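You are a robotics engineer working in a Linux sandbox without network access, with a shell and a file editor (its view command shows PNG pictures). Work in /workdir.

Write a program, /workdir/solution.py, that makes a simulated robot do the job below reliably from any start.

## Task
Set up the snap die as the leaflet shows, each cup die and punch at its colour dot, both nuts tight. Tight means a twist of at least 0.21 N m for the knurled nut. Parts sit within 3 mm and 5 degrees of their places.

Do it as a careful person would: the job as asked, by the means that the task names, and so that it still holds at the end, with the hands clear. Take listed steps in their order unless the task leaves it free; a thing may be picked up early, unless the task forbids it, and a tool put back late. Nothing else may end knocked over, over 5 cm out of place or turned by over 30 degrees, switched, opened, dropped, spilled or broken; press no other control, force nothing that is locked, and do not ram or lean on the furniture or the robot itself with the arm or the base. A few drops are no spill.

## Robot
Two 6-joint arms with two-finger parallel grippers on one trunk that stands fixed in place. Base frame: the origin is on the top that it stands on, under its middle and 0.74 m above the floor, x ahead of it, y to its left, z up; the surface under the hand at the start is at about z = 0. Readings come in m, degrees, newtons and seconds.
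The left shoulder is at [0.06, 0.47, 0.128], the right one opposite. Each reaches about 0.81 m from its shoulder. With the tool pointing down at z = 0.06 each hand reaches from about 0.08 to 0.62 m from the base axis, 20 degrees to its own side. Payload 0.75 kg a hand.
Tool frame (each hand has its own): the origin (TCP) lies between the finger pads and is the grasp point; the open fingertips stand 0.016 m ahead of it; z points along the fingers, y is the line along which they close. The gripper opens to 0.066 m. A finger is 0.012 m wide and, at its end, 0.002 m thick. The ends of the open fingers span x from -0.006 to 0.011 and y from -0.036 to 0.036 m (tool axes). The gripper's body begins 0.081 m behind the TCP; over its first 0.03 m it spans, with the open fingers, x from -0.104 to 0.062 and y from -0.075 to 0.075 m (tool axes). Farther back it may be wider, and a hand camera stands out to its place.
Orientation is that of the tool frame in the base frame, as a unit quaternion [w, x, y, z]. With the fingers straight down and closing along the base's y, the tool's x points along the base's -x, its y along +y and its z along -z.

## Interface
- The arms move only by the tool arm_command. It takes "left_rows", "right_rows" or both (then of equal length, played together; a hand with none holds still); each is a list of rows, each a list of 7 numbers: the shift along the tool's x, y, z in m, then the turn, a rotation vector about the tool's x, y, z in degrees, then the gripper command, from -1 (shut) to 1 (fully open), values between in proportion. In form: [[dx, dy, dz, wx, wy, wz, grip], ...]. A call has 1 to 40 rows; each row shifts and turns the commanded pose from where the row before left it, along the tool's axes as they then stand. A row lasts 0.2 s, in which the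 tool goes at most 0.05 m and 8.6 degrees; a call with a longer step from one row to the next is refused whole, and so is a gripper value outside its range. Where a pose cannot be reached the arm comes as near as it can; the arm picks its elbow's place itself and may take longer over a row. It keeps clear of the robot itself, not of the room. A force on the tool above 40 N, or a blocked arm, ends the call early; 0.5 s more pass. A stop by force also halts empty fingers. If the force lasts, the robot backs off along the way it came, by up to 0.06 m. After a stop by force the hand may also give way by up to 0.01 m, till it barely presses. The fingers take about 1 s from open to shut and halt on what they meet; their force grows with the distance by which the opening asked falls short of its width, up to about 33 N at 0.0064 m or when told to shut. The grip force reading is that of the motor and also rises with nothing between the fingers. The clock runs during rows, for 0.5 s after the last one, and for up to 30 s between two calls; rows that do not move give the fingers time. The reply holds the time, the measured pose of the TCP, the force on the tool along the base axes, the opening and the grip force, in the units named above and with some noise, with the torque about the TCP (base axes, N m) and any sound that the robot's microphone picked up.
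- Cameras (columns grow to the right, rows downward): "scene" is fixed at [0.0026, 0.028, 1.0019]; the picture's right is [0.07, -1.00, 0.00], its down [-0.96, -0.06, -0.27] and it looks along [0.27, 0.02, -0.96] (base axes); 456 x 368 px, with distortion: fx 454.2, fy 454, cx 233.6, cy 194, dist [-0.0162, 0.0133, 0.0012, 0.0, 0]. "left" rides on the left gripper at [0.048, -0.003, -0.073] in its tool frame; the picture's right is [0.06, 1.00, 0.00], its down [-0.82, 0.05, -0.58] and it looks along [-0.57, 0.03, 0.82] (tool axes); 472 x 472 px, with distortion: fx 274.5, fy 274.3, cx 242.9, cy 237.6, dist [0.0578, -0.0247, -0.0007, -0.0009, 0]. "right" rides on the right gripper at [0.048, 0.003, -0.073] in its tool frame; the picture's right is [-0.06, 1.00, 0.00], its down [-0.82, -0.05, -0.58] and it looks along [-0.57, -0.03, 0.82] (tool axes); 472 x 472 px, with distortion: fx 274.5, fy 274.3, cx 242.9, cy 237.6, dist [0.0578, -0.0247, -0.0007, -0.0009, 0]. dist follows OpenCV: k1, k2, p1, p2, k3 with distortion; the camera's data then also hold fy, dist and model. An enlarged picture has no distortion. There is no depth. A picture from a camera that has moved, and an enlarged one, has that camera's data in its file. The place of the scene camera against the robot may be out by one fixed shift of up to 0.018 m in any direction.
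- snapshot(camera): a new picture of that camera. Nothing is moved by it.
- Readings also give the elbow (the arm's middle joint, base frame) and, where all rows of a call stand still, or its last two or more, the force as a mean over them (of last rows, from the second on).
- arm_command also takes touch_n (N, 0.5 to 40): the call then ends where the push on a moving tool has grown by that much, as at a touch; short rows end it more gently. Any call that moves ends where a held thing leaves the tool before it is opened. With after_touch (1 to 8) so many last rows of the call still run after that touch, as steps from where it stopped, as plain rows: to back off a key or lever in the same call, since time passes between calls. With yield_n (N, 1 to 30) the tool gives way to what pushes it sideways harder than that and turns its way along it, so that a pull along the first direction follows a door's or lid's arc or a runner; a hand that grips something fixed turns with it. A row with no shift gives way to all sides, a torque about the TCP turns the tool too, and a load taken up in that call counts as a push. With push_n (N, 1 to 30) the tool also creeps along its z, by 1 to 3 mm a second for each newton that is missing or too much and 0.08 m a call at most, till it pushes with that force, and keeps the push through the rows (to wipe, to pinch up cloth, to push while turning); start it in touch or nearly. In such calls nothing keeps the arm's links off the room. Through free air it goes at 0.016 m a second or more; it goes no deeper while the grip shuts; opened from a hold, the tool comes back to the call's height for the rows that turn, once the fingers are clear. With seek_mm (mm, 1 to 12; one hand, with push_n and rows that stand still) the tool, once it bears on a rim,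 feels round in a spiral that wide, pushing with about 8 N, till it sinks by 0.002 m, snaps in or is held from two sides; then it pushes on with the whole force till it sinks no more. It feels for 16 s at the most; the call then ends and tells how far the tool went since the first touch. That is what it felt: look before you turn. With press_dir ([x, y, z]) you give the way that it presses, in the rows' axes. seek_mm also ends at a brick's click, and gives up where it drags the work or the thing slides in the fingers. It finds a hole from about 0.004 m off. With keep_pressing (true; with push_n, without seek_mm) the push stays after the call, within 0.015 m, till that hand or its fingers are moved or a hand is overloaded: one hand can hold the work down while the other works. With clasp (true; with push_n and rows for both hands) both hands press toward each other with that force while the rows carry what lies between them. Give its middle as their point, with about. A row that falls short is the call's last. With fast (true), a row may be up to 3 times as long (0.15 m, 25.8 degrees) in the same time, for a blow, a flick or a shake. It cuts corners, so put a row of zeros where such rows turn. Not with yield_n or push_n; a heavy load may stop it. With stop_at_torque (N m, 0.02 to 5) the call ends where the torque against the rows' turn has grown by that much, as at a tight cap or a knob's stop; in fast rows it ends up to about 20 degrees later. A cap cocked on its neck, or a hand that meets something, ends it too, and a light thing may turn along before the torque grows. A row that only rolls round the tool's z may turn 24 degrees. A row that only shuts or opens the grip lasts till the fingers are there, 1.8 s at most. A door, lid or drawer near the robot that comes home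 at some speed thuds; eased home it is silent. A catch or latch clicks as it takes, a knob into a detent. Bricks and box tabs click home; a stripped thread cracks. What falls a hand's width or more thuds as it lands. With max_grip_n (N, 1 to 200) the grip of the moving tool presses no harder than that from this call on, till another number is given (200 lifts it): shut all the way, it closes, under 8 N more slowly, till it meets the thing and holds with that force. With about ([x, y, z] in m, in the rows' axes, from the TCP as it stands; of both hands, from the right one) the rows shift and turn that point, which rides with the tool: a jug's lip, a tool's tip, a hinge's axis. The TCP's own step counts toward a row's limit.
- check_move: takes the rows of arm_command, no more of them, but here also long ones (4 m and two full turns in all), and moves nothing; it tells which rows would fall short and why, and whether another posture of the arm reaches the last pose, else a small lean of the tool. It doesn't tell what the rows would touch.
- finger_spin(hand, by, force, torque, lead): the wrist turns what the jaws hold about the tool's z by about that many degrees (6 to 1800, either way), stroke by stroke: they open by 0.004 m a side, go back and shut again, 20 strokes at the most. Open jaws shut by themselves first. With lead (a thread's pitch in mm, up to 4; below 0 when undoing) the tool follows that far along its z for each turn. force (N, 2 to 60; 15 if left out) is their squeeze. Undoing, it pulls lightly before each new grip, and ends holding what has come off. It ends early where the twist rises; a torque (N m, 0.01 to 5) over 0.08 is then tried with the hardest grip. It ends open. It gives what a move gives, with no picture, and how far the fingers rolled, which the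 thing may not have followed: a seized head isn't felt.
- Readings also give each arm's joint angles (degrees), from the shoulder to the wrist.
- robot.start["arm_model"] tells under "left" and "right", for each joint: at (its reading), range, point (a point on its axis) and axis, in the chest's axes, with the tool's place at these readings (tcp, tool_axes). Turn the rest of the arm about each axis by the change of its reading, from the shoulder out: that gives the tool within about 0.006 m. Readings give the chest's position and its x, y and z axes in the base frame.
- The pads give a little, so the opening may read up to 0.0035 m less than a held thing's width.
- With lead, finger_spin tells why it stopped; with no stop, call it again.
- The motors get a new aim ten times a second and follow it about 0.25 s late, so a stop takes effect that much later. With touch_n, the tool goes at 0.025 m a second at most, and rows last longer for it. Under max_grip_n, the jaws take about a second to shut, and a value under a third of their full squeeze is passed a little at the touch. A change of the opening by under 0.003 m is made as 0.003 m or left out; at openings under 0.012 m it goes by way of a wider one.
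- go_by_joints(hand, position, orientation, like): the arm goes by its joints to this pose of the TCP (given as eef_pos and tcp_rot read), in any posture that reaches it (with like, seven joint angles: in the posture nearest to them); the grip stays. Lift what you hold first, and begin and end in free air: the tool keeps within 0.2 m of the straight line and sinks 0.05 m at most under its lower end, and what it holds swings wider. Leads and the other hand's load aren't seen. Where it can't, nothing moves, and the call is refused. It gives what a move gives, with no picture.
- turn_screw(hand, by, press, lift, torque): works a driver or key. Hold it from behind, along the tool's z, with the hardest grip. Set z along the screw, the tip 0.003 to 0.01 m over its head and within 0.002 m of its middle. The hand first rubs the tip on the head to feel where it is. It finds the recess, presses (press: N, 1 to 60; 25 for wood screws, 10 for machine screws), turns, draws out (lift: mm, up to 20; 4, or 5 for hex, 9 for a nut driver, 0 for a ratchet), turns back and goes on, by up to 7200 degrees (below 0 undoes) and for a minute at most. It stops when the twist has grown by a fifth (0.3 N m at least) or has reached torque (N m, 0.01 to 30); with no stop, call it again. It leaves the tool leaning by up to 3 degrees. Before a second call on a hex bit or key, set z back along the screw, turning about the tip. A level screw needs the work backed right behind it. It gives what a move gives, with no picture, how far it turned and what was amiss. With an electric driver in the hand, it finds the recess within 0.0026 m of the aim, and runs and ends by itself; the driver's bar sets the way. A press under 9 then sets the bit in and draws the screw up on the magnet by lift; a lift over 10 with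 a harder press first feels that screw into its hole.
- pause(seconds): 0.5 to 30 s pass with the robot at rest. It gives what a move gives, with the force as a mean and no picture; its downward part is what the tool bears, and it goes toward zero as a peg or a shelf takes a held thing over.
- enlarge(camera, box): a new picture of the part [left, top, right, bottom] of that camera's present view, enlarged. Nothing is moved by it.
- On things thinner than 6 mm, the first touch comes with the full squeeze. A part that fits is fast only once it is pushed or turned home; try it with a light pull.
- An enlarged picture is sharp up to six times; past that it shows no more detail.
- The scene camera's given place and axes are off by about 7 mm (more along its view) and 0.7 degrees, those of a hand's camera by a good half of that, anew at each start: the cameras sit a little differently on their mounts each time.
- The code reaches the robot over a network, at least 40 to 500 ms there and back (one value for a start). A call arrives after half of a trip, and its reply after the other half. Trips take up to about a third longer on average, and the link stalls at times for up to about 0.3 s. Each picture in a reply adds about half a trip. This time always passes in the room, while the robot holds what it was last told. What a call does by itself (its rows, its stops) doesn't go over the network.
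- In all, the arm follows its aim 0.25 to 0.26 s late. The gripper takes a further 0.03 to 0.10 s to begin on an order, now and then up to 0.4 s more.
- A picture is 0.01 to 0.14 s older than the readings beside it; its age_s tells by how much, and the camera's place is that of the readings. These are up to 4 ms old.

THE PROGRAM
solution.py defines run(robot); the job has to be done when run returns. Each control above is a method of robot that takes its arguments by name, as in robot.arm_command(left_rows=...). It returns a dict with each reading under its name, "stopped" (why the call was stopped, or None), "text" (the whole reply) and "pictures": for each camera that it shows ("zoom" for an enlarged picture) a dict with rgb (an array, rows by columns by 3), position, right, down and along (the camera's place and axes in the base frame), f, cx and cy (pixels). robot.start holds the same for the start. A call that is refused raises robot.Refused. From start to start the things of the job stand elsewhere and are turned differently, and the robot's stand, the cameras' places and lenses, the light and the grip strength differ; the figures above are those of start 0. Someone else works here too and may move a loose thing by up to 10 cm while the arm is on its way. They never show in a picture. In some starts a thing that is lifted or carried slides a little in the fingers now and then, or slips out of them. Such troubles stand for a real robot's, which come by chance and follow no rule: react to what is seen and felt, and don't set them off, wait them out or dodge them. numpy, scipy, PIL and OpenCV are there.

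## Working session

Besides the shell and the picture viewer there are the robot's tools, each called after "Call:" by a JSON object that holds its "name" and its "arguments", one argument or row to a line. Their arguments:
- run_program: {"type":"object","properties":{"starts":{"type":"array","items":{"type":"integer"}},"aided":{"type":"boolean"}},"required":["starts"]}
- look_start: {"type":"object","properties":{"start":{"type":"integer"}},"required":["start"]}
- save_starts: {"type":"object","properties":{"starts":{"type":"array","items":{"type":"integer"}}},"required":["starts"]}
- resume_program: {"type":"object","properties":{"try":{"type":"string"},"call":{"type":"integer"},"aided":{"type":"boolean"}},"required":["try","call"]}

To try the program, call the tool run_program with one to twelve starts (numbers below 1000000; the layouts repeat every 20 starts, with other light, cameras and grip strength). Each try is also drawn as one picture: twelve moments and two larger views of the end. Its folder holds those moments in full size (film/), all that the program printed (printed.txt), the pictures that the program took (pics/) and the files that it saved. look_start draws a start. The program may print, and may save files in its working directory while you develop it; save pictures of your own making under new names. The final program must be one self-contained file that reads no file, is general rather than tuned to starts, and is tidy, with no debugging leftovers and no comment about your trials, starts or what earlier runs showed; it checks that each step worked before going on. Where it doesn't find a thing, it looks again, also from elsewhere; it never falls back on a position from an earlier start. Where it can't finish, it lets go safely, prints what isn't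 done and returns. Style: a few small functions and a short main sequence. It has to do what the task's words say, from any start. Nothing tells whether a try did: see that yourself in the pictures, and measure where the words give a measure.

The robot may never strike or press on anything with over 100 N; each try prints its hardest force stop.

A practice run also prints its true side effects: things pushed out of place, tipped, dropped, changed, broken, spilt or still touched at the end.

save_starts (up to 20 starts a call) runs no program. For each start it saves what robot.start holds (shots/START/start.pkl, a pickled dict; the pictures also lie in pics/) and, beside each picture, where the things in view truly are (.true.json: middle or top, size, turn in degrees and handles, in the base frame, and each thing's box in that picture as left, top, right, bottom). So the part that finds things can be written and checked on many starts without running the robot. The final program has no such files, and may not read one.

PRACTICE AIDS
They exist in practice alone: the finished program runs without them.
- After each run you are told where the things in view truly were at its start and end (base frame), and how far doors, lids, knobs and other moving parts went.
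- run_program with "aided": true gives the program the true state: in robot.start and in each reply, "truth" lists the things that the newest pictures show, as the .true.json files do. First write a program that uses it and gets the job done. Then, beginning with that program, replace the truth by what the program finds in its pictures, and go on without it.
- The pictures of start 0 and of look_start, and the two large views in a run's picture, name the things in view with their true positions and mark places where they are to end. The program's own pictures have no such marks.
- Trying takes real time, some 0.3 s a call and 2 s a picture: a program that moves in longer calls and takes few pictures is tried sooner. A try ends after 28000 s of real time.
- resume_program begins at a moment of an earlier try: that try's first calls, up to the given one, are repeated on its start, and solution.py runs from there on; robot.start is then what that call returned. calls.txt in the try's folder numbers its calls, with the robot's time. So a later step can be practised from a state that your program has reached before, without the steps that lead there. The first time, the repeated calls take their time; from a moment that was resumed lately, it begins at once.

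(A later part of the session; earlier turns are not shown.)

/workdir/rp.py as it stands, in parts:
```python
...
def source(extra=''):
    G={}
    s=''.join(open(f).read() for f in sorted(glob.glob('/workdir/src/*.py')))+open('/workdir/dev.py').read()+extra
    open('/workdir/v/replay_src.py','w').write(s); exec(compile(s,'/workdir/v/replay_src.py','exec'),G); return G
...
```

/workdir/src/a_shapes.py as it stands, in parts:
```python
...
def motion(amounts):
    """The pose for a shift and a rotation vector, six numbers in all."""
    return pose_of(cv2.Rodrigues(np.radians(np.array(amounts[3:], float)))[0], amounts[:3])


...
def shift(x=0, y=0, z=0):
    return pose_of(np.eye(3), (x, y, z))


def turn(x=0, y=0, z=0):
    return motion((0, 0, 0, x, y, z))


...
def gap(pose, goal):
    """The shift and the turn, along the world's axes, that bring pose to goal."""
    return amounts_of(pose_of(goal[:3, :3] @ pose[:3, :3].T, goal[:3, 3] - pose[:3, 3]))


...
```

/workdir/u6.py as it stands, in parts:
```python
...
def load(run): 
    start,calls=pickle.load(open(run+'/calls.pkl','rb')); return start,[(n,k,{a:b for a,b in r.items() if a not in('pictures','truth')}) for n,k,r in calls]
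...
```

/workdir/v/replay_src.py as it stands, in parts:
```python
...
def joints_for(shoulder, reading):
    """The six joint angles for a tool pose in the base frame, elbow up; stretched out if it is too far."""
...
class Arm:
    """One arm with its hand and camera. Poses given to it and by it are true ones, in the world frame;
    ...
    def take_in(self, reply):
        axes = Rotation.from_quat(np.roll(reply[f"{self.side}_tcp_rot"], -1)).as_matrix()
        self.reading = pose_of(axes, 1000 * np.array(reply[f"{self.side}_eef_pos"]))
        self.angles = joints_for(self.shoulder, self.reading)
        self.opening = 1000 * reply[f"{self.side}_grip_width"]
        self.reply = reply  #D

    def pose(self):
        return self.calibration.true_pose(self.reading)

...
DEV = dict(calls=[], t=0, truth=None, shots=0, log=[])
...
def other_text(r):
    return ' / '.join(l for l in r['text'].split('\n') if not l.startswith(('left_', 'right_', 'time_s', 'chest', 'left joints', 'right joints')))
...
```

View /workdir/runs/014_start8/film.png

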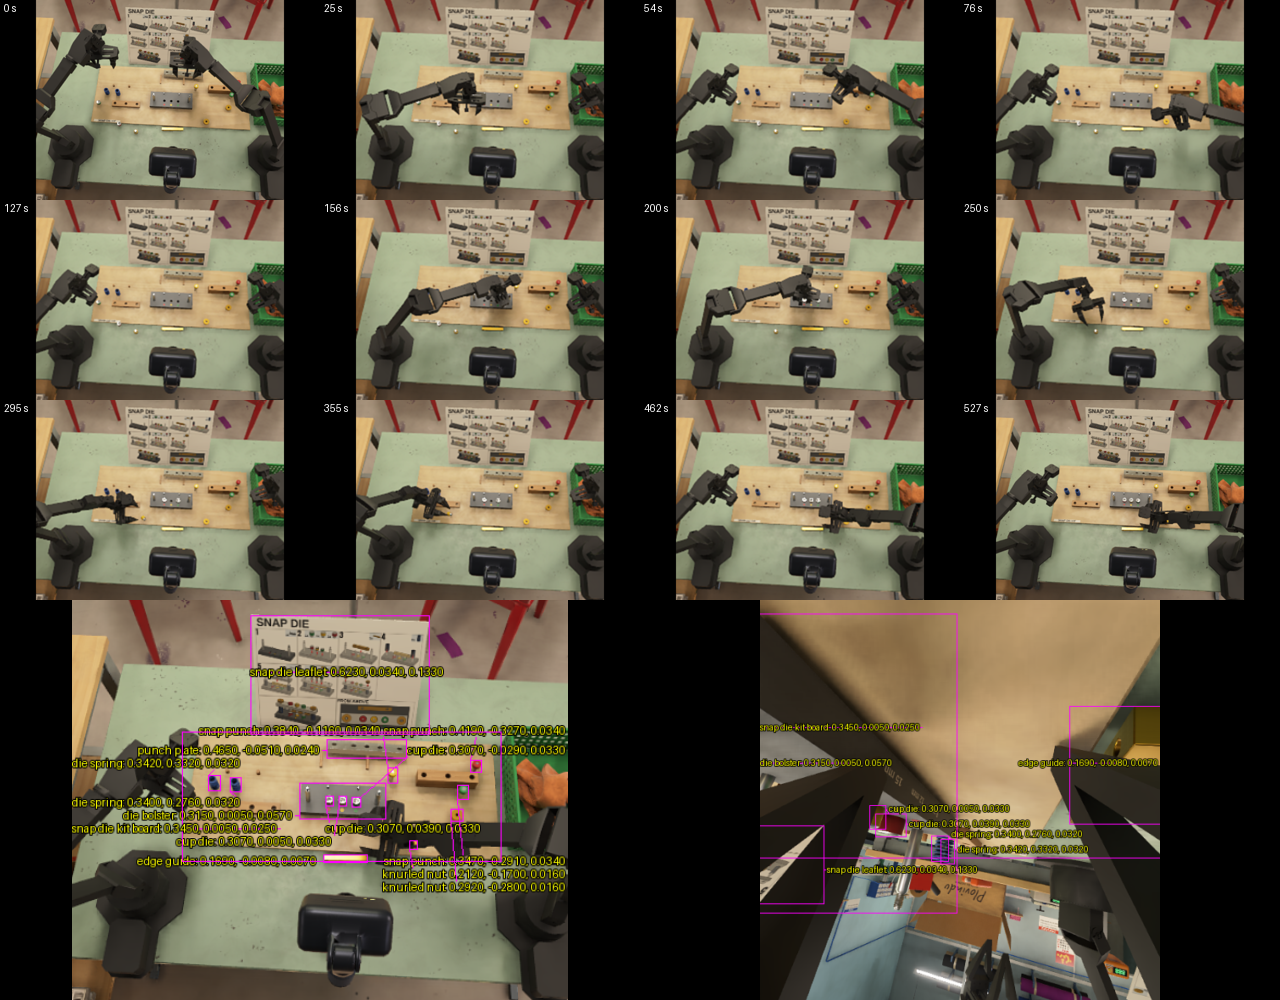

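```bash
cd /workdir; cat > pc.py <<'E'
# pc.py run from to : print calls
import pickle,sys,numpy as np,rp
G=rp.source(); globals().update(G)
st,C=pickle.load(open('runs/'+sys.argv[1]+'/calls.pkl','rb'))
np.set_printoptions(precision=2,suppress=True,linewidth=220)
for i in range(int(sys.argv[2]),int(sys.argv[3])+1):
    n,k,r=C[i-1]
    if n!='arm_command': print(i,n); continue
    s='left' if 'left_rows' in k else 'right'; R=np.array(k[s+'_rows'])
    print(i,s,len(R),{a:b for a,b in k.items() if 'rows' not in a},'pos',np.array(r[s+'_eef_pos'])*1000,'J',np.array(r[s+'_joint angles']),'F',np.array(r[s+'_wrist_force']),'T',np.array(r[s+'_ft_torque']),r[s+'_grip_width'],other_text(r)[:330])
    if len(sys.argv)>4: print(R*([1000]*3+[1]*4))
E
python pc.py 014_start8 173 178 r | cut -c1-560; python pc.py 014_start8 100 100
```

```text
173 right 19 {} pos [190.7 -69.   28. ] J [ 70.7   9.9   0.  124.9   9.7  15.8 -29.7] F [0.9 1.6 1.9] T [-0.09  0.05  0.04] 0.0281 
[[-18.33   6.92   2.62   0.01  -0.    -0.1   -0.15]
 [  2.54  -2.56   4.41   0.09   0.34   0.2   -0.15]
 [ -2.35   5.96  -2.99  -4.01  -2.82  -3.93  -0.15]
 [ -3.41   5.23  -3.11  -3.62  -3.37  -3.83  -0.15]
 [ -4.17   4.02  -2.12  -3.13  -3.83  -3.77  -0.15]
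 [ -4.63   2.09  -1.16  -2.47  -4.27  -3.69  -0.15]
 [ -4.53  -0.7   -0.27  -1.6   -4.67  -3.63  -0.15]
 [ -3.53  -4.46   0.33  -0.42  -4.94  -3.57  -0.15]
 [ -1.15  -9.2    0.39   1.12  -4.94  -3.55  -0.15]
 [  2.89 -14.36  -0.5    2.95  -4.41  -3.53  -0.15]
 [  8.26 -18.7   -2.3    4.71  -3.17  -3.53  -0.15]
 [ 15.27   3.36  13.53  -0.8    2.34   0.32  -0.15]
 [ 21.02   0.54  13.71   0.78   1.14  -0.21  -0.15]
 [ 23.12   1.19  13.96   0.66   1.86  -0.28  -0.15]
 [ 25.17   3.14  14.39   0.16   2.62  -0.36  -0.15]
 [ 25.64   6.45  15.06  -0.76   2.99  -0.42  -0.15]
 [ -0.57   1.83   0.1   -0.13  -0.01  -0.23  -0.15]
 [  5.19   2.26   2.41  -0.11   0.78  -0.03  -0.15]
 [  1.72   0.75   0.81  -0.04   0.26  -0.01  -0.15]]
174 snapshot
175 right 7 {} pos [202.  -64.4  23.6] J [ 70.7  11.6   0.  124.   -0.1  14.1 -20.4] F [-0.1  1.3  1.2] T [ 0.13  0.02 -0.09] 0.0281 stops so far: 1, the hardest at 40 N / stopped in row 5 (right hand): the force on the tool passed its limit at 40 N (the readings are from after the stop); the commanded pose is now the measured one
[[ -6.74  -4.64  -0.18   0.45  -0.83   0.17  -0.15]
 [  6.12 -10.77   7.05   2.79   1.38  -0.21  -0.15]
 [  0.37   0.6    9.91  -0.33  -0.26  -0.3   -0.15]
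 [ -8.67  -3.4   12.14   0.88  -2.83  -0.42  -0.15]
 [  8.43   5.21  -0.5   -0.58   1.34  -0.2   -0.15]
 [  5.94   3.69   2.12  -0.43   0.94  -0.07  -0.15]
 [  1.97   1.22   0.72  -0.14   0.31  -0.02  -0.15]]
176 right 6 {} pos [201.6 -62.6  23.5] J [ 70.7  11.6   0.  124.3   1.6  12.7 -22.4] F [-0.7  0.2  0.7] T [ 0.2   0.   -0.05] 0.0281 stops so far: 2, the hardest at 44 N / stopped in row 2 (right hand): the force on the tool passed its limit at 44 N (the readings are from after the stop); the commanded pose is now the measured one
[[ 15.02  11.24  35.    -1.16  -0.28  -0.73  -0.15]
 [ 15.05  10.72  35.15  -1.16  -0.28  -0.73  -0.15]
 [-39.9    6.09 -22.68  -3.64  -5.85  -0.4   -0.15]
 [-41.4    7.56 -20.92  -3.71  -5.71  -0.99  -0.15]
 [-42.44   8.55 -18.94  -3.73  -5.52  -1.56  -0.15]
 [-42.97   9.05 -16.81  -3.73  -5.26  -2.1   -0.15]]
177 right 16 {} pos [212.  -60.9  25.9] J [ 69.3  11.8   0.  124.4   3.   10.7 -25.2] F [0.  0.6 0.3] T [ 0.11 -0.04  0.  ] 0.0485 stops so far: 3, the hardest at 48 N / stopped in row 2 (right hand): the force on the tool passed its limit at 48 N (the readings are from after the stop); the commanded pose is now the measured one
[[ 18.12   9.39  34.54  -0.61   0.44  -0.71   1.  ]
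 [ 17.74   9.24  34.77  -0.61   0.44  -0.71   1.  ]
 [-40.19   5.51 -22.78  -3.62  -5.99  -0.27   1.  ]
 [-41.61   7.08 -21.    -3.7   -5.8   -0.86   1.  ]
 [-42.66   8.14 -19.01  -3.73  -5.6   -1.44   1.  ]
 [-43.22   8.7  -16.88  -3.73  -5.34  -1.99   1.  ]
 [  7.42  -1.3   -0.13   0.44   0.7    0.49   1.  ]
 [ -0.03 -11.57  -1.05   3.37  -2.43   0.32   1.  ]
 [ 25.87 -13.08  11.4    3.62   1.24   1.47   1.  ]
 [ 21.17 -18.59   0.22   5.47   1.65   1.06   1.  ]
 [ 41.34  -2.78   8.03   2.14   5.77  -0.08   1.  ]
 [ 40.29   0.7   10.07   1.24   5.78  -0.35   1.  ]
 [ 37.27   4.21  12.19   0.34   5.28  -0.57   1.  ]
 [ -0.72   1.96   0.07  -0.17  -0.04  -0.21   1.  ]
 [  5.84   3.42   2.05  -0.39   0.94  -0.03   1.  ]
 [  1.94   1.13   0.7   -0.13   0.31  -0.01   1.  ]]
178 right 16 {} pos [214.4 -60.1  26.9] J [ 69.2  11.7   0.  124.6   1.9   9.7 -24.9] F [0.1 0.6 0.4] T [ 0.06 -0.06  0.03] 0.0467 right hand out of reach, approached as far as the arm can: row 2 (row 2: the arm can't take that pose from this posture; short by 0.007 m and 0.0 degrees) / stops so far: 4, the hardest at 54 N / stopped in row 2 (right hand): the force on the tool passed its limit at 54 N (the readings are from after the stop); the commanded po
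[[ 22.68   7.89  33.73   0.04   1.51  -0.71   1.  ]
 [ 21.68   8.18  34.31   0.04   1.51  -0.71   1.  ]
 [-39.99   3.53 -22.38  -3.37  -6.12  -0.08   1.  ]
 [-41.28   5.13 -20.65  -3.47  -5.89  -0.65   1.  ]
 [-42.35   6.23 -18.75  -3.51  -5.69  -1.22   1.  ]
 [-42.98   6.85 -16.7   -3.52  -5.45  -1.76   1.  ]
 [  7.56  -1.08  -0.13   0.42   0.74   0.47   1.  ]
 [ -0.86  -6.87  -0.45   2.58  -2.27   0.59   1.  ]
 [ 23.68  -6.56  12.33   2.54   1.16   1.67   1.  ]
 [ 16.98 -11.71   1.55   4.24   1.04   1.31   1.  ]
 [ 41.34  -2.78   8.03   2.14   5.77  -0.08   1.  ]
 [ 40.29   0.7   10.07   1.24   5.78  -0.35   1.  ]
 [ 37.27   4.21  12.19   0.34   5.28  -0.57   1.  ]
 [ -0.72   1.96   0.07  -0.17  -0.04  -0.21   1.  ]
 [  5.84   3.42   2.05  -0.39   0.94  -0.03   1.  ]
 [  1.94   1.13   0.7   -0.13   0.31  -0.01   1.  ]]
100 right 25 {} pos [124.1 150.5 141.7] J [ 96.8  37.7   0.   65.8 -55.6  56.2  78.6] F [ 0.6 -6.6  0.1] T [-0.1  -0.01 -0.12] 0.066 right hand out of reach, approached as far as the arm can: row 18 (row 18: the arm would meet the robot's body; short by 0.009 m and 1.0 degrees)
```

```bash
cd /workdir; cat > t15.py <<'E'
import rp,numpy as np
src=rp.source
def source(extra=''):
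    G=src('''
_fin=Arm.finish
def finish2(self,*legs):
    try: _fin(self,*legs)
    finally:
        if self.side=='right': print(len(DEV['calls']),'want',legs[-1][-1],'got',self.angles,'trim',self.trim,'aim-read',gap(self.reading,self.aim),'pose',self.pose()[:3,3],self.pose()[2,:3])
Arm.finish=finish2
'''); return G
rp.source=source
G=rp.load('runs/014_start8',176)
a=G['bench'].arms[1]; print(a.calibration.errors)
E
python t15.py 2>&1 | tail -12
```

```text
25 want [ 51.1  26.5  65.2  -1.5  88.3 -79.6] got [ 50.9  26.5  65.4  -1.2  88.2 -79.7] trim [ 0.   0.7 -0.3 -0.   0.3  0.1] aim-read [-0.5  0.3 -9.7 -1.1  0.6 -0.1] pose [ 50.  -90.8 160.6] [-0.  0. -1.]
27 want [ 57.9  17.5  81.    0.6  73.5 -24.9] got [ 57.7  17.3  81.4   0.7  73.4 -25.1] trim [ 0.2  0.8 -0.7 -0.2  0.4  0.3] aim-read [-0.7  1.5 -8.7 -1.1  0.4 -0.1] pose [ -9.7 -71.5 151.1] [-0.2  0.  -1. ]
29 want [54.8 31.5 58.7  3.8 97.4 43.4] got [54.9 31.7 58.7  3.7 97.3 43.6] trim [ 0.1  0.6 -0.8 -0.   0.5  0.1] aim-read [-0.7  1.2 -6.8 -0.9  0.4 -0. ] pose [ 10.1 -69.9 149.6] [ 0.2 -0.  -1. ]
31 want [67.3 10.8 81.2  9.6 94.8 65.7] got [67.2 10.5 81.5  9.7 94.7 65.3] trim [ 0.2  1.  -1.1 -0.2  0.7  0.5] aim-read [ 0.1  2.7 -6.6 -1.3  0.1 -0.3] pose [-140.4 -101.1  213. ] [ 0.3  0.  -1. ]
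33 want [ 71.7  -4.2 107.8 -10.9  90.7 -29.4] got [ 71.8  -3.7 107.2 -11.   91.  -28.7] trim [ 0.1  0.5 -0.5 -0.   0.3 -0.1] aim-read [-0.2  1.  -4.4 -1.   0.2  0.2] pose [-139.3 -218.2  171.9] [ 0.3 -0.  -1. ]
35 want [ 34.1  10.7  89.  -10.4  94.8 -27.5] got [ 33.7  10.7  88.9  -9.3  94.9 -28.3] trim [ 0.5  0.6 -0.4 -1.1  0.2  0.6] aim-read [ 1.4  0.3 -5.5 -1.6 -0.1  0.1] pose [  58.9 -299.1  171.7] [ 0.2  0.  -1. ]
37 want [ 42.1  -3.6 106.2   2.9  85.8  39.2] got [ 41.9  -3.7 106.3   2.8  85.7  38.9] trim [ 0.7  0.7 -0.6 -1.   0.3  1. ] aim-read [ 0.9  1.1 -5.5 -1.7 -0.1 -0.1] pose [ -39.5 -261.3  171.4] [ 0.2  0.  -1. ]
39 want [ 39.3 -16.9 120.4   9.   85.4  55.4] got [ 39.  -16.8 120.3   9.1  85.2  54.9] trim [ 1.   0.7 -0.5 -1.1  0.5  1.5] aim-read [-0.5 -0.1 -4.6 -2.1  0.2 -0.2] pose [ -98.1 -299.7  171.4] [ 0.3  0.  -1. ]
41 want [ 37.2 -15.3 117.7  -3.6  79.  -94.8] got [ 36.9 -15.3 117.8  -3.3  79.  -94.7] trim [ 1.2  0.6 -0.7 -1.4  0.5  1.5] aim-read [ 0.3  1.6 -3.5 -1.9 -0.2  0.1] pose [ -40.3 -320.3  170.5] [-0. -0. -1.]
43 want [ 34.1 -30.2 123.7  -3.5  87.5   2.1] got [ 33.8 -30.5 123.8  -3.3  87.3   1.9] trim [ 1.5  0.9 -0.8 -1.6  0.7  1.7] aim-read [ 2.1  0.8 -2.2 -2.2 -0.  -0.1] pose [ -90.5 -370.3  201.3] [-0.  0. -1.]
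diverged at 68 snapshot arm_command
[-0.7 -1.   0.3  3.5 -0.8  0.7  0.  -0.1  0.1  0.1 -0.2  0.1 -0.   0.2  0.2  0.1 -0.5 -8.1  1.2  0.1  0.4 -0.3]
```

```bash
cd /workdir; cat > aim.py <<'E'
import pickle,sys,numpy as np,rp
G=rp.source(); globals().update(G)
np.set_printoptions(precision=1,suppress=True,linewidth=220)
class FR: pass
def walk(run,side):
    st,C=pickle.load(open('runs/'+run+'/calls.pkl','rb')); r=FR(); r.start=st; a=Arm(r,side); out=[]
    for i,(n,k,rep) in enumerate(C,1):
        if n!='arm_command' or side+'_rows' not in k: continue
        A=[]; before=a.reading
        for row in k[side+'_rows']:
            a.aim=a.aim@motion(np.r_[np.array(row[:3])*1000,row[3:6]]); A.append(a.aim)
        a.take_in(rep)
        out.append(dict(i=i,aims=A,reading=a.reading,angles=a.angles,k=k,rep=rep,before=before,shoulder=a.shoulder))
        if rep['stopped'] or 'seek_mm' in k:
            a.aim=shift(z=a.reading[2,3]-a.aim[2,3])@a.aim if "row's line" in str(rep['stopped']) else a.reading
    return out
if __name__=='__main__':
    for o in walk(sys.argv[1],sys.argv[2]):
        if int(sys.argv[3])<=o['i']<=int(sys.argv[4]):
            for A in o['aims'][-int(sys.argv[5]):]: print('    aim',A[:3,3],joints_for(o['shoulder'],A))
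            print(o['i'],'read',o['reading'][:3,3],o['angles'],'gap',gap(o['reading'],o['aims'][-1]))
E
python aim.py 014_start8 right 43 175 3
```

```text
    aim [ 230.1 -368.8  199.4] [ 34.3 -29.6 123.3  -3.6  88.    2.4]
    aim [ 230.6 -368.7  196.2] [ 34.5 -29.1 123.6  -3.9  87.7   2.7]
    aim [ 230.7 -368.7  195.2] [ 34.6 -28.9 123.7  -3.9  87.6   2.8]
43 read [ 229.8 -369.7  199.7] [ 33.8 -30.5 123.8  -3.3  87.3   1.9] gap [ 0.9  1.  -4.5 -1.5  1.  -0.1]
    aim [118.  156.   63.8] [ 97.1  43.5  70.7 -62.7  49.4  90.5]
    aim [115.9 155.3  57.2] [ 97.3  44.   71.  -62.9  49.1  90.8]
    aim [115.1 155.1  55. ] [ 97.3  44.2  71.1 -63.   49.   90.9]
100 read [124.1 150.5 141.7] [ 96.8  37.5  66.1 -55.6  56.1  78.6] gap [ -9.    4.6 -86.7   0.2   0.5   1.5]
    aim [114.2 155.5  33.8] [ 96.9  45.3  73.1 -65.   45.5  95.1]
    aim [112.1 154.4  27.2] [ 97.1  45.8  73.4 -65.2  45.2  95.4]
    aim [111.3 154.   25. ] [ 97.2  46.   73.4 -65.3  45.2  95.5]
102 read [121.4 153.9 122.6] [ 96.6  38.1  68.6 -56.9  52.1  82.8] gap [-10.1   0.1 -97.6  -1.1   0.4   2. ]
    aim [ 253.9 -385.1  153.7] [ 34.3 -22.9 128.2 -11.5  80.8  14.2]
    aim [ 253.8 -385.2  150.6] [ 34.5 -22.4 128.5 -11.7  80.5  14.5]
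    aim [ 253.8 -385.3  149.6] [ 34.6 -22.3 128.6 -11.8  80.5  14.6]
104 read [ 247.1 -390.9  237. ] [ 33.4 -26.8 115.  -10.8  97.1  11.7] gap [  6.7   5.6 -87.4  -1.5   0.5   1.6]
    aim [143.9 -69.9 -22.5] [ 79.8  26.1 104.2  -4.3  51.5  19.6]
    aim [142.8 -72.  -27.1] [ 80.   26.6 104.5  -4.6  51.3  19.9]
    aim [142.5 -72.7 -28.6] [ 80.   26.7 104.6  -4.6  51.2  20. ]
170 read [149.1 -72.4  66.1] [ 79.4  16.2 100.3  -4.7  64.4  20. ] gap [ -6.6  -0.3 -94.7  -1.5   0.9   1.5]
    aim [145.5 -58.3  14.4] [ 80.1  22.6 101.4  -4.6  55.9  19.9]
    aim [145.8 -53.6  37.4] [80.1 21.1 98.7 -4.3 60.1 19.5]
    aim [146.9 -48.9  60.6] [80.1 19.9 95.7 -4.3 64.3 19.5]
172 read [152.2 -52.9 135.8] [79.6 15.4 87.4 -4.6 78.3 19.7] gap [ -5.3   4.  -75.2   1.1   0.5   1.6]
    aim [186.1 -65.3 -61.3] [  70.9   24.8  125.9   84.9    3.9 -106. ]
    aim [184.5 -68.7 -66.1] [  71.    25.3  126.2   84.7    3.6 -105.7]
    aim [184.  -69.9 -67.7] [  71.1   25.5  126.3   84.6    3.5 -105.6]
173 read [190.7 -69.   28. ] [ 70.7   9.8 125.1   9.7  15.7 -29.6] gap [ -6.7  -0.9 -95.7  -1.5   0.9   1.5]
    aim [200.8 -55.9 -91.5] [ 70.7  31.5 123.1 166.5   4.9 171.2]
    aim [198.1 -60.1 -96.8] [ 70.9  32.  123.4 166.3   4.6 171.5]
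    aim [197.2 -61.5 -98.5] [ 70.9  32.2 123.5 166.2   4.5 171.6]
175 read [202.  -64.4  23.6] [ 70.7  11.4 124.2   0.3  13.9 -20.8] gap [  -4.8    2.9 -122.1   -1.6    0.6    2.2]
```

```bash
cd /workdir; cat > t16.py <<'E'
from aim import *
for s in range(0,40,4):
    r=FR(); r.start=pickle.load(open(f'shots/{s}/start.pkl','rb'))
    for side in('left','right'):
        a=Arm(r,side); print(s,side,a.reading[:3,3],gap(a.reading,turn(y=180))[3:].round(2).tolist(),a.angles,end=' | ')
    print()
np.set_printoptions(precision=2)
for side in('left','right'):
  for o in walk('014_start3',side):
    if o['i']<46 or 132<o['i']<146: print(side,o['i'],o['angles'].round(0),joints_for(o['shoulder'],o['aims'][-1])-o['angles'],gap(o['reading'],o['aims'][-1]).round(1),str(o['rep']['stopped'])[-60:])
E
python t16.py
```

```text
0 left [298.7 293.  296.6] [-0.23, -0.34, 0.11] [-36.6 -10.3  88.2  -0.  102.5 -36.4] | 0 right [289.2 -24.4 226.8] [0.69, -0.46, -0.11] [ 62.7  33.4  40.9   0.1 106.6  62.7] | 
4 left [309.7 171.9 259.4] [-0.46, -0.34, 0.23] [-50.1   6.5  75.8   0.   98.2 -49.9] | 4 right [342.8 -88.7 227.5] [0.57, -0.46, 0.0] [ 53.4  25.2  54.6   0.  101.   53.4] | 
8 left [333.3 291.4 310.7] [-0.34, -0.23, 0.11] [-33.3  -4.1  78.8   0.2 105.7 -33.1] | 8 right [350.8 -49.8 227.1] [0.69, -0.46, 0.0] [ 55.3  37.4  33.7  -0.  109.7  55.3] | 
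12 left [284.8 210.3 296. ] [-0.34, -0.34, 0.23] [-49.1  -1.4  78.5  -0.  103.3 -48.9] | 12 right [343.9 -87.3 251.2] [0.57, -0.34, 0.0] [ 53.5  27.3  46.5  -0.1 106.9  53.4] | 
16 left [323.2 145.  228.7] [-0.57, -0.46, 0.11] [-51.   12.1  74.2   0.   94.5 -50.9] | 16 right [ 333.9 -118.4  228. ] [0.57, -0.46, 0.0] [52.1 18.1 65.6  0.  97.1 52.1] | 
20 left [338.2 245.8 229.8] [-0.46, -0.46, -0.11] [-38.9  -0.1  89.8   0.1  91.  -39. ] | 20 right [290.3   1.3 227. ] [0.57, -0.34, -0.11] [ 64.   48.1  13.4   0.1 119.2  63.9] | 
24 left [353.  224.6 229.6] [-0.46, -0.46, 0.23] [-40.    4.7  83.8   0.1  92.1 -39.8] | 24 right [ 333.7 -118.   227.8] [0.57, -0.57, 0.0] [52.1 18.1 65.5  0.1 97.2 52.1] | 
28 left [325.6 263.5 284.5] [-0.34, -0.34, -0.0] [-37.9  -3.3  83.    0.1 100.8 -37.9] | 28 right [347.3 -69.8 227.2] [0.69, -0.46, -0.11] [ 54.3  30.6  45.7  -0.  104.6  54.2] | 
32 left [282.1 214.  288.2] [-0.34, -0.34, 0.11] [-49.   -2.6  81.5  -0.  101.6 -48.9] | 32 right [280.3 -75.3 263.2] [0.69, -0.23, 0.0] [ 60.9  21.3  53.7  -0.1 105.7  60.8] | 
36 left [327.1 135.5 228.4] [-0.57, -0.46, 0.23] [-51.4  14.1  71.3   0.   95.3 -51.2] | 36 right [345.  -80.7 227.3] [0.69, -0.46, 0.0] [ 53.8  27.5  50.9  -0.  102.5  53.8] | 
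left 2 [-58.   8.  85.   0.  87.  -4.] [ 0.16  0.44  0.58 -0.23 -0.32  0.54] [ 0.   0.6 -6.1  0.5  0.6 -0.4] None
left 4 [-54.  34.  53.   1.  93.  76.] [ 0.1   0.36  0.26 -0.3  -0.16  0.33] [-0.2  0.  -4.6  0.2  0.5 -0.2] None
left 6 [-61.  26.  70.   1.  75.  21.] [ 0.18  0.65 -0.02 -0.47  0.09  0.49] [-0.1  0.1 -5.8  0.4  0.7 -0.3] None
left 8 [-58.  43.  40.  -3. 104. -49.] [ 0.26  0.    1.05 -0.35 -0.55  0.54] [ 0.4  1.5 -5.2  0.2  0.6 -0.3] None
left 10 [-70.  18.  70.  -9.  97. -70.] [ 0.17  0.61  0.14 -0.51 -0.05  0.24] [-0.2 -0.7 -5.1  0.4  0.7 -0.1] None
left 12 [-75.   3.  99.  12.  92.  25.] [ 0.22  0.76  0.13 -0.43 -0.1   0.5 ] [-0.2 -0.2 -5.2  0.7  0.8 -0.2] None
left 14 [-39.  15.  82.  10.  97.  21.] [-0.11  0.39  0.52  0.09 -0.32  0.02] [-0.8  0.1 -5.1  0.4  0.4 -0.2] None
left 16 [-48.   1. 100.  -2.  85. -46.] [ 0.09  0.82  0.12 -0.04 -0.04  0.04] [ 0.4  0.2 -5.4  0.6  0.6  0.1] None
left 18 [-46. -12. 116.  -9.  83. -64.] [ 0.14  0.9  -0.   -0.23 -0.11  0.23] [ 0.6 -0.8 -4.1  0.4  0.7 -0. ] None
left 20 [-44. -11. 113.   5.  78.  86.] [ 0.01  0.89  0.21 -0.15 -0.32 -0.08] [ 0.2 -0.9 -5.7  0.4  0.7  0.1] None
left 22 [-44. -25. 121.   5.  85. -14.] [ 0.05  1.09 -0.13 -0.    0.08  0.32] [ 1.2 -0.9 -3.6  0.7  0.8 -0.3] None
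left 44 [-71.  -9. 131.  20.  61. -98.] [ 0.25  0.81  0.13 -0.36 -0.15  0.56] [-0.4  1.4 -4.6  0.8  0.6 -0.1] None
left 133 [-68.  39.  65.  10.  62. -18.] [ 0.3   0.35 -0.2  -0.37 -0.2   0.45] [ 2.1 -0.2 -2.3 -0.1  0.2 -0.1] None
left 135 [-68.  39.  65.   9.  61. -18.] [ 0.22  0.73  0.47 -0.15 -0.43 -0.01] [ 0.8  2.3 -9.9  0.7  0.5  0.2] ose now lies on the row's line, as far along as the tool got
left 136 [-67.  39.  67.   9.  59. -18.] [ 0.03 -0.03 -2.23 -0.05  2.85  0.27] [ 1.2 -0.4 11.1  0.6  0.1  0.2] d from two sides; the commanded pose is now the measured one
left 137 [-68.  39.  67.   9.  58. -18.] [ 0.21  0.06 -0.13  0.33  0.53  0.02] [ 2.5  2.4 -0.1  0.5 -0.1  0.2] None
left 138 [-67.  36.  65.   8.  62. -18.] [ 0.08 -0.82 -1.7  -0.04  1.29 -0.02] [ 2.1 -2.5 17.6 -1.2 -0.5  0.3] None
left 139 [-69.  27.  75.   9.  59. -19.] [ 0.23  1.45 -0.89 -0.37  0.94  0.62] [ 1.3  0.2 -9.5  1.4  0.7 -0.1] None
left 141 [-68.  25.  71.   8.  64. -18.] [ 0.17 -0.51 -1.58  0.09  1.02  0.05] [ 2.8 -1.3 13.9 -1.  -0.5  0.3] None
left 142 [-76.  22.  89.   5.  69. -15.] [ 0.08  1.39 -0.89 -0.37  1.01  0.16] [-0.5 -0.  -6.6  1.4  0.7  0.1] None
left 144 [-43. -26. 120.   4.  85. -12.] [-0.77  1.78 -0.73  0.59  1.01 -0.91] [ 0.7 -1.9 -3.   1.8  1.   0.2] None
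right 1 [ 30. -33. 125.   1.  87.   0.] [ 0.86  1.6  -0.17 -0.58  0.1   1.04] [ 1.5  1.9 -4.5 -1.3  1.  -0.1] None
right 23 [59.  8. 85. -1. 87.  4.] [-0.02  1.23  0.11  0.13 -0.11  0.01] [ 0.5  1.4 -9.2 -1.   0.7 -0. ] None
right 25 [ 48.  20.  76.   0.  84. -83.] [ 0.28  1.1   0.28 -0.48 -0.05  0.54] [ -0.7   0.1 -10.2  -1.3   0.5  -0.2] None
right 27 [ 53.   9.  94.   4.  68. -29.] [ 0.36  1.1   0.1  -0.28 -0.09  0.8 ] [-1.4  1.1 -8.8 -1.   0.6 -0.4] None
right 29 [50. 23. 73.  6. 92. 39.] [ 0.32  1.    0.15 -0.35  0.04  0.59] [-1.3  0.4 -8.5 -1.2  0.5 -0.2] None
right 31 [63.  1. 93. 12. 93. 62.] [-0.07  1.15  0.18  0.21 -0.03  0.24] [ 0.2  1.1 -7.6 -1.1  0.8 -0.3] None
right 33 [ 68. -14. 117.  -9.  89. -32.] [-0.08  1.39  0.16 -0.01 -0.13 -0.09] [ 0.6  0.5 -6.4 -1.3  0.6  0. ] None
right 35 [ 26.   6.  96.  -8.  91. -34.] [ 0.29  0.85  0.23 -0.65  0.09  0.34] [-0.3 -0.7 -5.6 -1.1  0.7  0.1] None
right 37 [ 34. -10. 113.   5.  86.  31.] [ 0.37  1.01  0.26 -0.49 -0.07  0.76] [-0.3 -0.2 -6.1 -1.2  0.7 -0.3] None
right 39 [ 28. -23. 126.  11.  88.  45.] [ 0.53  1.28  0.06 -0.54 -0.1   1.03] [ 0.5  0.2 -5.  -1.3  0.9 -0.4] None
right 41 [  26.  -21.  123.   -0.   79. -105.] [ 0.75  0.98  0.22 -0.86  0.06  0.8 ] [-0.5 -0.1 -5.2 -1.3  0.7  0.1] None
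right 43 [ 18. -36. 127.  -1.  89. -13.] [ 0.86  1.28  0.   -0.75 -0.17  1.27] [ 2.1  0.7 -3.8 -1.1  0.8 -0.4] None
right 145 [76. 37. 70. -3. 76. 79.] [ 0.03  0.55  0.33  0.16 -0.16 -0.11] [-1.2 -1.6 -6.5 -0.7  0.3  0.1] None
```

```bash
cd /workdir; cat > t17.py <<'E'
from aim import *
np.set_printoptions(precision=2,formatter={'float':lambda x:'%5.2f'%x})
W=walk(sys.argv[1],sys.argv[2]); 
for p,o in zip(W,W[1:]):
    if int(sys.argv[3])<=o['i']<=int(sys.argv[4]):
        J=[joints_for(o['shoulder'],A) for A in [p['aims'][-1]]+o['aims']]
        print(o['i'],len(o['aims']),'dcmd',J[-1]-J[0],'dang',o['angles']-p['angles'],'lag',J[-1]-o['angles'],'last',J[-1]-J[-2] if len(J)>2 else '')
E
python t17.py 014_start3 left 84 135
```

```text
85 5 dcmd [-0.17  0.05  1.95  0.55 -2.88 -0.15] dang [-0.25  0.01  1.76  0.71 -2.61 -0.24] lag [ 0.24  0.48  0.17 -0.30 -0.41  0.52] last [ 0.06  0.16  0.10 -0.07 -0.09  0.10]
86 1 dcmd [ 0.10  0.26  0.17 -0.17 -0.20  0.21] dang [ 0.01  0.08  0.46  0.11 -0.62 -0.09] lag [ 0.33  0.66 -0.11 -0.57  0.01  0.82] last 
87 1 dcmd [ 0.08  0.00  0.09 -0.22  0.00  0.23] dang [ 0.29  0.18 -0.12 -0.66  0.16  0.95] lag [ 0.12  0.47  0.10 -0.14 -0.16  0.10] last 
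88 5 dcmd [-0.21 -0.23 -0.14  0.39  0.19 -0.77] dang [-0.44 -0.21  0.05  0.87  0.29 -1.29] lag [ 0.35  0.46 -0.10 -0.62 -0.25  0.62] last [ 0.06  0.16  0.10 -0.07 -0.09  0.10]
89 1 dcmd [ 0.19  0.11 -0.00 -0.34 -0.26  0.48] dang [ 0.30  0.04  0.18 -0.63 -0.29  0.30] lag [ 0.24  0.52 -0.28 -0.34 -0.22  0.80] last 
90 1 dcmd [ 0.01  0.00 -0.00 -0.00 -0.20  0.37] dang [-0.04  0.29 -0.20 -0.09  0.12  0.51] lag [ 0.28  0.23 -0.08 -0.24 -0.54  0.67] last 
91 5 dcmd [-0.04 -0.35 -0.18  0.24  0.07 -0.29] dang [-0.11 -0.43 -0.51  0.40 -0.38 -0.15] lag [ 0.35  0.31  0.25 -0.41 -0.09  0.52] last [ 0.06  0.16  0.10 -0.07 -0.09  0.10]
93 1 dcmd [ 0.12  0.00  0.76 -0.31  0.00  0.00] dang [ 0.19  0.05  0.66 -0.38  0.04  0.22] lag [ 0.28  0.27  0.35 -0.34 -0.12  0.31] last 
94 1 dcmd [ 0.00  0.00  0.04 -0.12  0.00  0.00] dang [ 0.10  0.06  0.33 -0.14 -0.06  0.11] lag [ 0.18  0.21  0.06 -0.31 -0.06  0.19] last 
95 5 dcmd [-0.26  0.13 -1.08  0.35  0.92 -0.61] dang [-0.36 -0.12 -1.07  0.29  1.16 -0.93] lag [ 0.29  0.47  0.05 -0.25 -0.30  0.51] last [ 0.06  0.16  0.10 -0.07 -0.09  0.10]
96 1 dcmd [ 0.15  0.43  0.05 -0.00 -0.28  0.43] dang [ 0.17  0.43  0.14 -0.09 -0.20  0.62] lag [ 0.26  0.48 -0.04 -0.16 -0.39  0.33] last 
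97 1 dcmd [ 0.01  0.00 -0.00 -0.00 -0.20  0.00] dang [ 0.09  0.20 -0.13  0.00  0.08  0.09] lag [ 0.19  0.28  0.10 -0.16 -0.67  0.24] last 
98 5 dcmd [-0.16 -0.37 -0.02  0.15 -0.13 -0.39] dang [-0.28 -0.21 -0.26  0.49 -0.65 -0.74] lag [ 0.31  0.11  0.34 -0.50 -0.15  0.60] last [ 0.06  0.16  0.10 -0.07 -0.09  0.10]
99 5 dcmd [ 0.13 -0.16  0.24 -0.34  0.52  0.36] dang [ 0.04 -0.32  0.45 -0.33  0.35  0.36] lag [ 0.39  0.27  0.13 -0.51  0.01  0.59] last [ 0.06  0.16  0.10 -0.07 -0.09  0.10]
101 1 dcmd [ 0.16  0.21  0.18 -0.05 -0.19  0.27] dang [ 0.18  0.13  0.06  0.01 -0.05  0.06] lag [ 0.37  0.34  0.25 -0.56 -0.13  0.80] last 
102 1 dcmd [-0.00  0.07  0.13 -0.10 -0.15  0.24] dang [ 0.05  0.10 -0.08 -0.12  0.03  0.59] lag [ 0.33  0.30  0.46 -0.55 -0.31  0.45] last 
103 1 dcmd [ 0.04  0.00  0.12 -0.20 -0.10  0.00] dang [ 0.14  0.09  0.13 -0.51 -0.04  0.23] lag [ 0.23  0.21  0.45 -0.24 -0.37  0.23] last 
104 5 dcmd [-0.23 -0.36  0.11  0.60 -0.21 -0.73] dang [-0.25 -0.59  0.44  0.71 -0.49 -0.95] lag [ 0.25  0.44  0.12 -0.35 -0.10  0.45] last [ 0.06  0.16  0.10 -0.07 -0.09  0.10]
105 1 dcmd [ 0.05  0.28 -0.00 -0.10 -0.04  0.29] dang [-0.06  0.16  0.26  0.13 -0.17 -0.14] lag [ 0.36  0.56 -0.14 -0.58  0.02  0.87] last 
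106 1 dcmd [ 0.08  0.00 -0.00 -0.15 -0.16  0.34] dang [ 0.13  0.16  0.13 -0.21 -0.17  0.79] lag [ 0.31  0.40 -0.27 -0.52  0.04  0.43] last 
107 5 dcmd [-0.05 -0.09 -0.72 -0.03  0.61 -0.43] dang [-0.10 -0.20 -0.98 -0.01  0.90 -0.75] lag [ 0.37  0.51 -0.02 -0.54 -0.25  0.74] last [ 0.06  0.16  0.10 -0.07 -0.09  0.10]
109 1 dcmd [ 0.07  0.31  0.17 -0.02 -0.21  0.23] dang [ 0.13  0.29  0.08 -0.09 -0.31  0.27] lag [ 0.30  0.53  0.07 -0.47 -0.15  0.70] last 
110 1 dcmd [ 0.00  0.00  0.15 -0.10  0.00  0.08] dang [-0.03 -0.01  0.23  0.11 -0.14 -0.08] lag [ 0.33  0.53  0.00 -0.68 -0.01  0.86] last 
111 3 dcmd [-0.00  0.76  1.32  0.03 -2.08 -0.09] dang [ 0.12  0.96  0.83 -0.46 -1.46  0.54] lag [ 0.21  0.33  0.49 -0.18 -0.63  0.24] last [-0.00  0.26  0.42  0.01 -0.69 -0.03]
112 1 dcmd [ 0.00  0.00  0.00  0.00  0.00  0.00] dang [ 0.05 -0.04  0.43 -0.09 -0.64  0.02] lag [ 0.16  0.37  0.06 -0.09  0.01  0.22] last 
113 4 dcmd [ 0.17 -4.16 -4.06 -0.64  5.21  0.79] dang [ 0.09 -2.22 -3.28 -0.51  5.08  0.59] lag [ 0.25 -1.57 -0.72 -0.21  0.14  0.41] last [ 0.00 -0.47 -1.12 -0.01  1.59  0.05]
114 12 dcmd [-5.62  1.08 -2.71  5.87  8.60 -56.08] dang [-5.64 -0.76 -3.59  5.78  9.00 -56.26] lag [ 0.28  0.27  0.16 -0.13 -0.26  0.59] last [ 0.06  0.16  0.10 -0.08 -0.09  0.10]
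116 9 dcmd [-3.30 -15.55 32.55  6.12 -11.55 -37.97] dang [-3.46 -15.78 32.37  6.32 -11.38 -37.96] lag [ 0.43  0.49  0.35 -0.33 -0.44  0.58] last [ 0.06  0.16  0.10 -0.08 -0.09  0.10]
118 6 dcmd [ 3.43  1.15  2.85  2.97 -2.70  1.41] dang [ 3.41  1.14  3.03  3.03 -2.89  1.09] lag [ 0.46  0.50  0.17 -0.39 -0.26  0.90] last [ 0.06  0.16  0.10 -0.08 -0.09  0.10]
120 5 dcmd [ 0.00  0.85  0.61  0.13 -1.37 -0.19] dang [ 0.14  0.58  0.67 -0.02 -1.39 -0.04] lag [ 0.32  0.77  0.11 -0.23 -0.24  0.74] last [ 0.06  0.16  0.10 -0.08 -0.09  0.10]
121 1 dcmd [ 0.00  0.38  0.07 -0.11 -0.13  0.17] dang [-0.05  0.35  0.32  0.10 -0.30 -0.04] lag [ 0.37  0.81 -0.15 -0.44 -0.07  0.95] last 
122 4 dcmd [-0.03  1.25  0.64  0.54 -1.79 -0.87] dang [ 0.08  1.44  0.41  0.07 -1.69 -0.29] lag [ 0.26  0.62  0.08  0.02 -0.17  0.37] last [-0.01  0.43  0.20  0.08 -0.59 -0.19]
123 1 dcmd [ 0.00  0.00  0.00  0.00  0.00  0.00] dang [-0.03  0.02  0.07  0.39 -0.05 -0.25] lag [ 0.30  0.60  0.01 -0.37 -0.12  0.62] last 
124 5 dcmd [ 0.08 -4.78 -3.28 -0.68  5.26  1.84] dang [ 0.06 -2.72 -2.65 -0.99  4.81  1.86] lag [ 0.31 -1.46 -0.62 -0.07  0.33  0.60] last [ 0.00 -0.62 -0.61 -0.14  1.18  0.37]
125 23 dcmd [ 2.97 20.04 -31.38 -11.59 -3.80 87.85] dang [ 3.01 17.89 -31.56 -11.13 -3.68 88.05] lag [ 0.26  0.68 -0.45 -0.53  0.21  0.40] last [ 0.06  0.16  0.10 -0.07 -0.09  0.10]
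127 1 dcmd [ 0.01  0.89  0.39 -0.32 -0.92  0.00] dang [ 0.02  0.90 -0.02 -0.53 -0.29 -0.05] lag [ 0.26  0.67 -0.04 -0.32 -0.42  0.45] last 
128 1 dcmd [ 0.07  0.01  0.36 -0.00 -0.62  0.00] dang [ 0.08  0.21  0.26  0.01 -0.63 -0.01] lag [ 0.25  0.47  0.06 -0.34 -0.41  0.46] last 
129 5 dcmd [-0.24 -0.75  0.84  0.63 -0.79 -0.66] dang [-0.34 -0.63  0.64  0.81 -0.94 -0.64] lag [ 0.35  0.35  0.27 -0.51 -0.26  0.45] last [ 0.06  0.16  0.10 -0.07 -0.09  0.10]
130 1 dcmd [ 0.13  0.01  0.38 -0.17  0.00  0.09] dang [ 0.28  0.07  0.60 -0.45 -0.12  0.22] lag [ 0.20  0.29  0.05 -0.23 -0.14  0.32] last 
131 5 dcmd [-0.18 -0.19 -0.39  0.28  0.28 -0.24] dang [-0.39 -0.39 -0.24  0.81  0.37 -0.79] lag [ 0.41  0.49 -0.11 -0.75 -0.24  0.88] last [ 0.06  0.16  0.10 -0.07 -0.09  0.10]
132 1 dcmd [ 0.17  0.34  0.01 -0.34 -0.22  0.48] dang [ 0.34  0.39  0.02 -0.83  0.01  0.91] lag [ 0.24  0.45 -0.12 -0.27 -0.46  0.45] last 
133 1 dcmd [ 0.00 -0.00 -0.00 -0.00 -0.32  0.00] dang [-0.06  0.10  0.08  0.10 -0.58  0.00] lag [ 0.30  0.35 -0.20 -0.37 -0.20  0.45] last 
135 3 dcmd [-0.00  0.68  1.14  0.08 -1.82 -0.47] dang [ 0.08  0.29  0.47 -0.14 -1.59 -0.01] lag [ 0.22  0.73  0.47 -0.15 -0.43 -0.01] last [-0.00  0.23  0.37  0.03 -0.60 -0.06]
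```

```bash
cd /workdir; python pc.py 014_start3 85 91 | cut -c1-150;  python pc.py 014_start3 120 123 | cut -c1-150; ls; ls runs | tr '\n' ' '
```

```text
85 left 5 {} pos [309.4 -17.8  66.9] J [65.5 37.3  0.  65.7 -7.4 69.6 15.3] F [ 0.6 -0.8  2.1] T [0.13 0.06 0.02] 0.0187 
86 left 1 {} pos [309.7 -17.6  63.9] J [65.4 37.3  0.  66.1 -7.4 69.1 15.3] F [ 0.4 -1.3  1.8] T [0.12 0.01 0.04] 0.0187 
87 left 1 {} pos [310.1 -17.   62.5] J [65.2 37.5  0.  66.2 -6.9 69.1 14.5] F [-0.5  0.6  1.8] T [-0.01 -0.03  0.01] 0.0187 
88 left 5 {} pos [308.6 -16.9  64.5] J [65.5 37.2  0.  66.2 -7.6 69.4 15.7] F [ 0.1 -1.   2. ] T [0.13 0.06 0.03] 0.0187 
89 left 1 {} pos [309.3 -16.5  63. ] J [65.3 37.4  0.  66.2 -7.1 69.3 15.4] F [-2.1  1.8  0.2] T [ 0.14 -0.01  0.  ] 0.0187 
90 left 1 {} pos [308.8 -16.9  61.2] J [65.3 37.6  0.  66.2 -6.9 69.3 14.9] F [-1.5  4.4  0.6] T [0.08 0.05 0.  ] 0.0187 
91 left 5 {} pos [310.7 -20.7  68.5] J [65.4 37.1  0.  65.7 -7.4 68.9 15.1] F [-0.6 -0.9  1.9] T [0.08 0.01 0.02] 0.0187 
120 left 5 {} pos [263.1  91.9  57.6] J [ 70.6  21.2   0.   96.6 -21.3  65.4 107.4] F [-1.6 -0.2  1.7] T [0.11 0.   0.02] 0.0335 
121 left 1 {} pos [262.5  92.9  53.6] J [ 70.6  21.6   0.   96.8 -21.3  65.2 107.3] F [ 0.6 -1.3  2.1] T [0.09 0.01 0.05] 0.0335 
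122 left 4 {'touch_n': 12} pos [262.8  91.6  40.7] J [ 70.6  23.1   0.   97.2 -21.4  63.5 107.6] F [ 0.2 -1.4  1.7] T [0.12 0.08 0.05] 0.0335 
123 left 1 {} pos [263.6  91.9  40.6] J [ 70.6  23.1   0.   97.3 -21.8  63.4 107.9] F [-1.  -0.2  4.6] T [0.08 0.06 0.01] 0.0187 
T5.pkl
aim.py
build.py
cal.pkl
data
dev.py
dl.py
ds.pkl
dv.py
e2.py
e3.py
e4.py
e5.py
ed.py
efit.py
fr.pkl
g1.py
g2.py
g3.py
g3.txt
g4.py
g5.py
g6.py
hsv.pkl
mkds.py
mont.py
o1
o2
pc.py
pics
prof
replay.py
rp.py
runs
sh.py
shots
show.py
solution.py
src
start0
t1.py
t10.py
t11.py
t12.py
t13.py
t14.py
t15.py
t16.py
t17.py
t2.py
t3.py
t4.py
t5.py
t6.py
t7.py
t8.py
t9.py
tr.py
truth.pkl
u1.py
u10.py
u11.py
u12.py
u13.py
u14.py
u15.py
u16.py
u17.py
u2.py
u3.py
u4.py
u5.py
u6.py
u7.py
u8.py
u9.py
v
x1.py
xlib.py
002_start1 003_start5 004_start5 005_start5 007_start0 007_start2 007_start3 007_start5 008_start5 009_start0 009_start11 009_start14 009_start15 009_start18 009_start2 009_start21 009_start3 009_start4 009_start6 009_start8 009_start9 010_start0 010_start5 011_start5 012_start1 012_start13 012_start17 012_start19 012_start3 012_start7 013_start1 013_start19 014_start3 014_start8 
```

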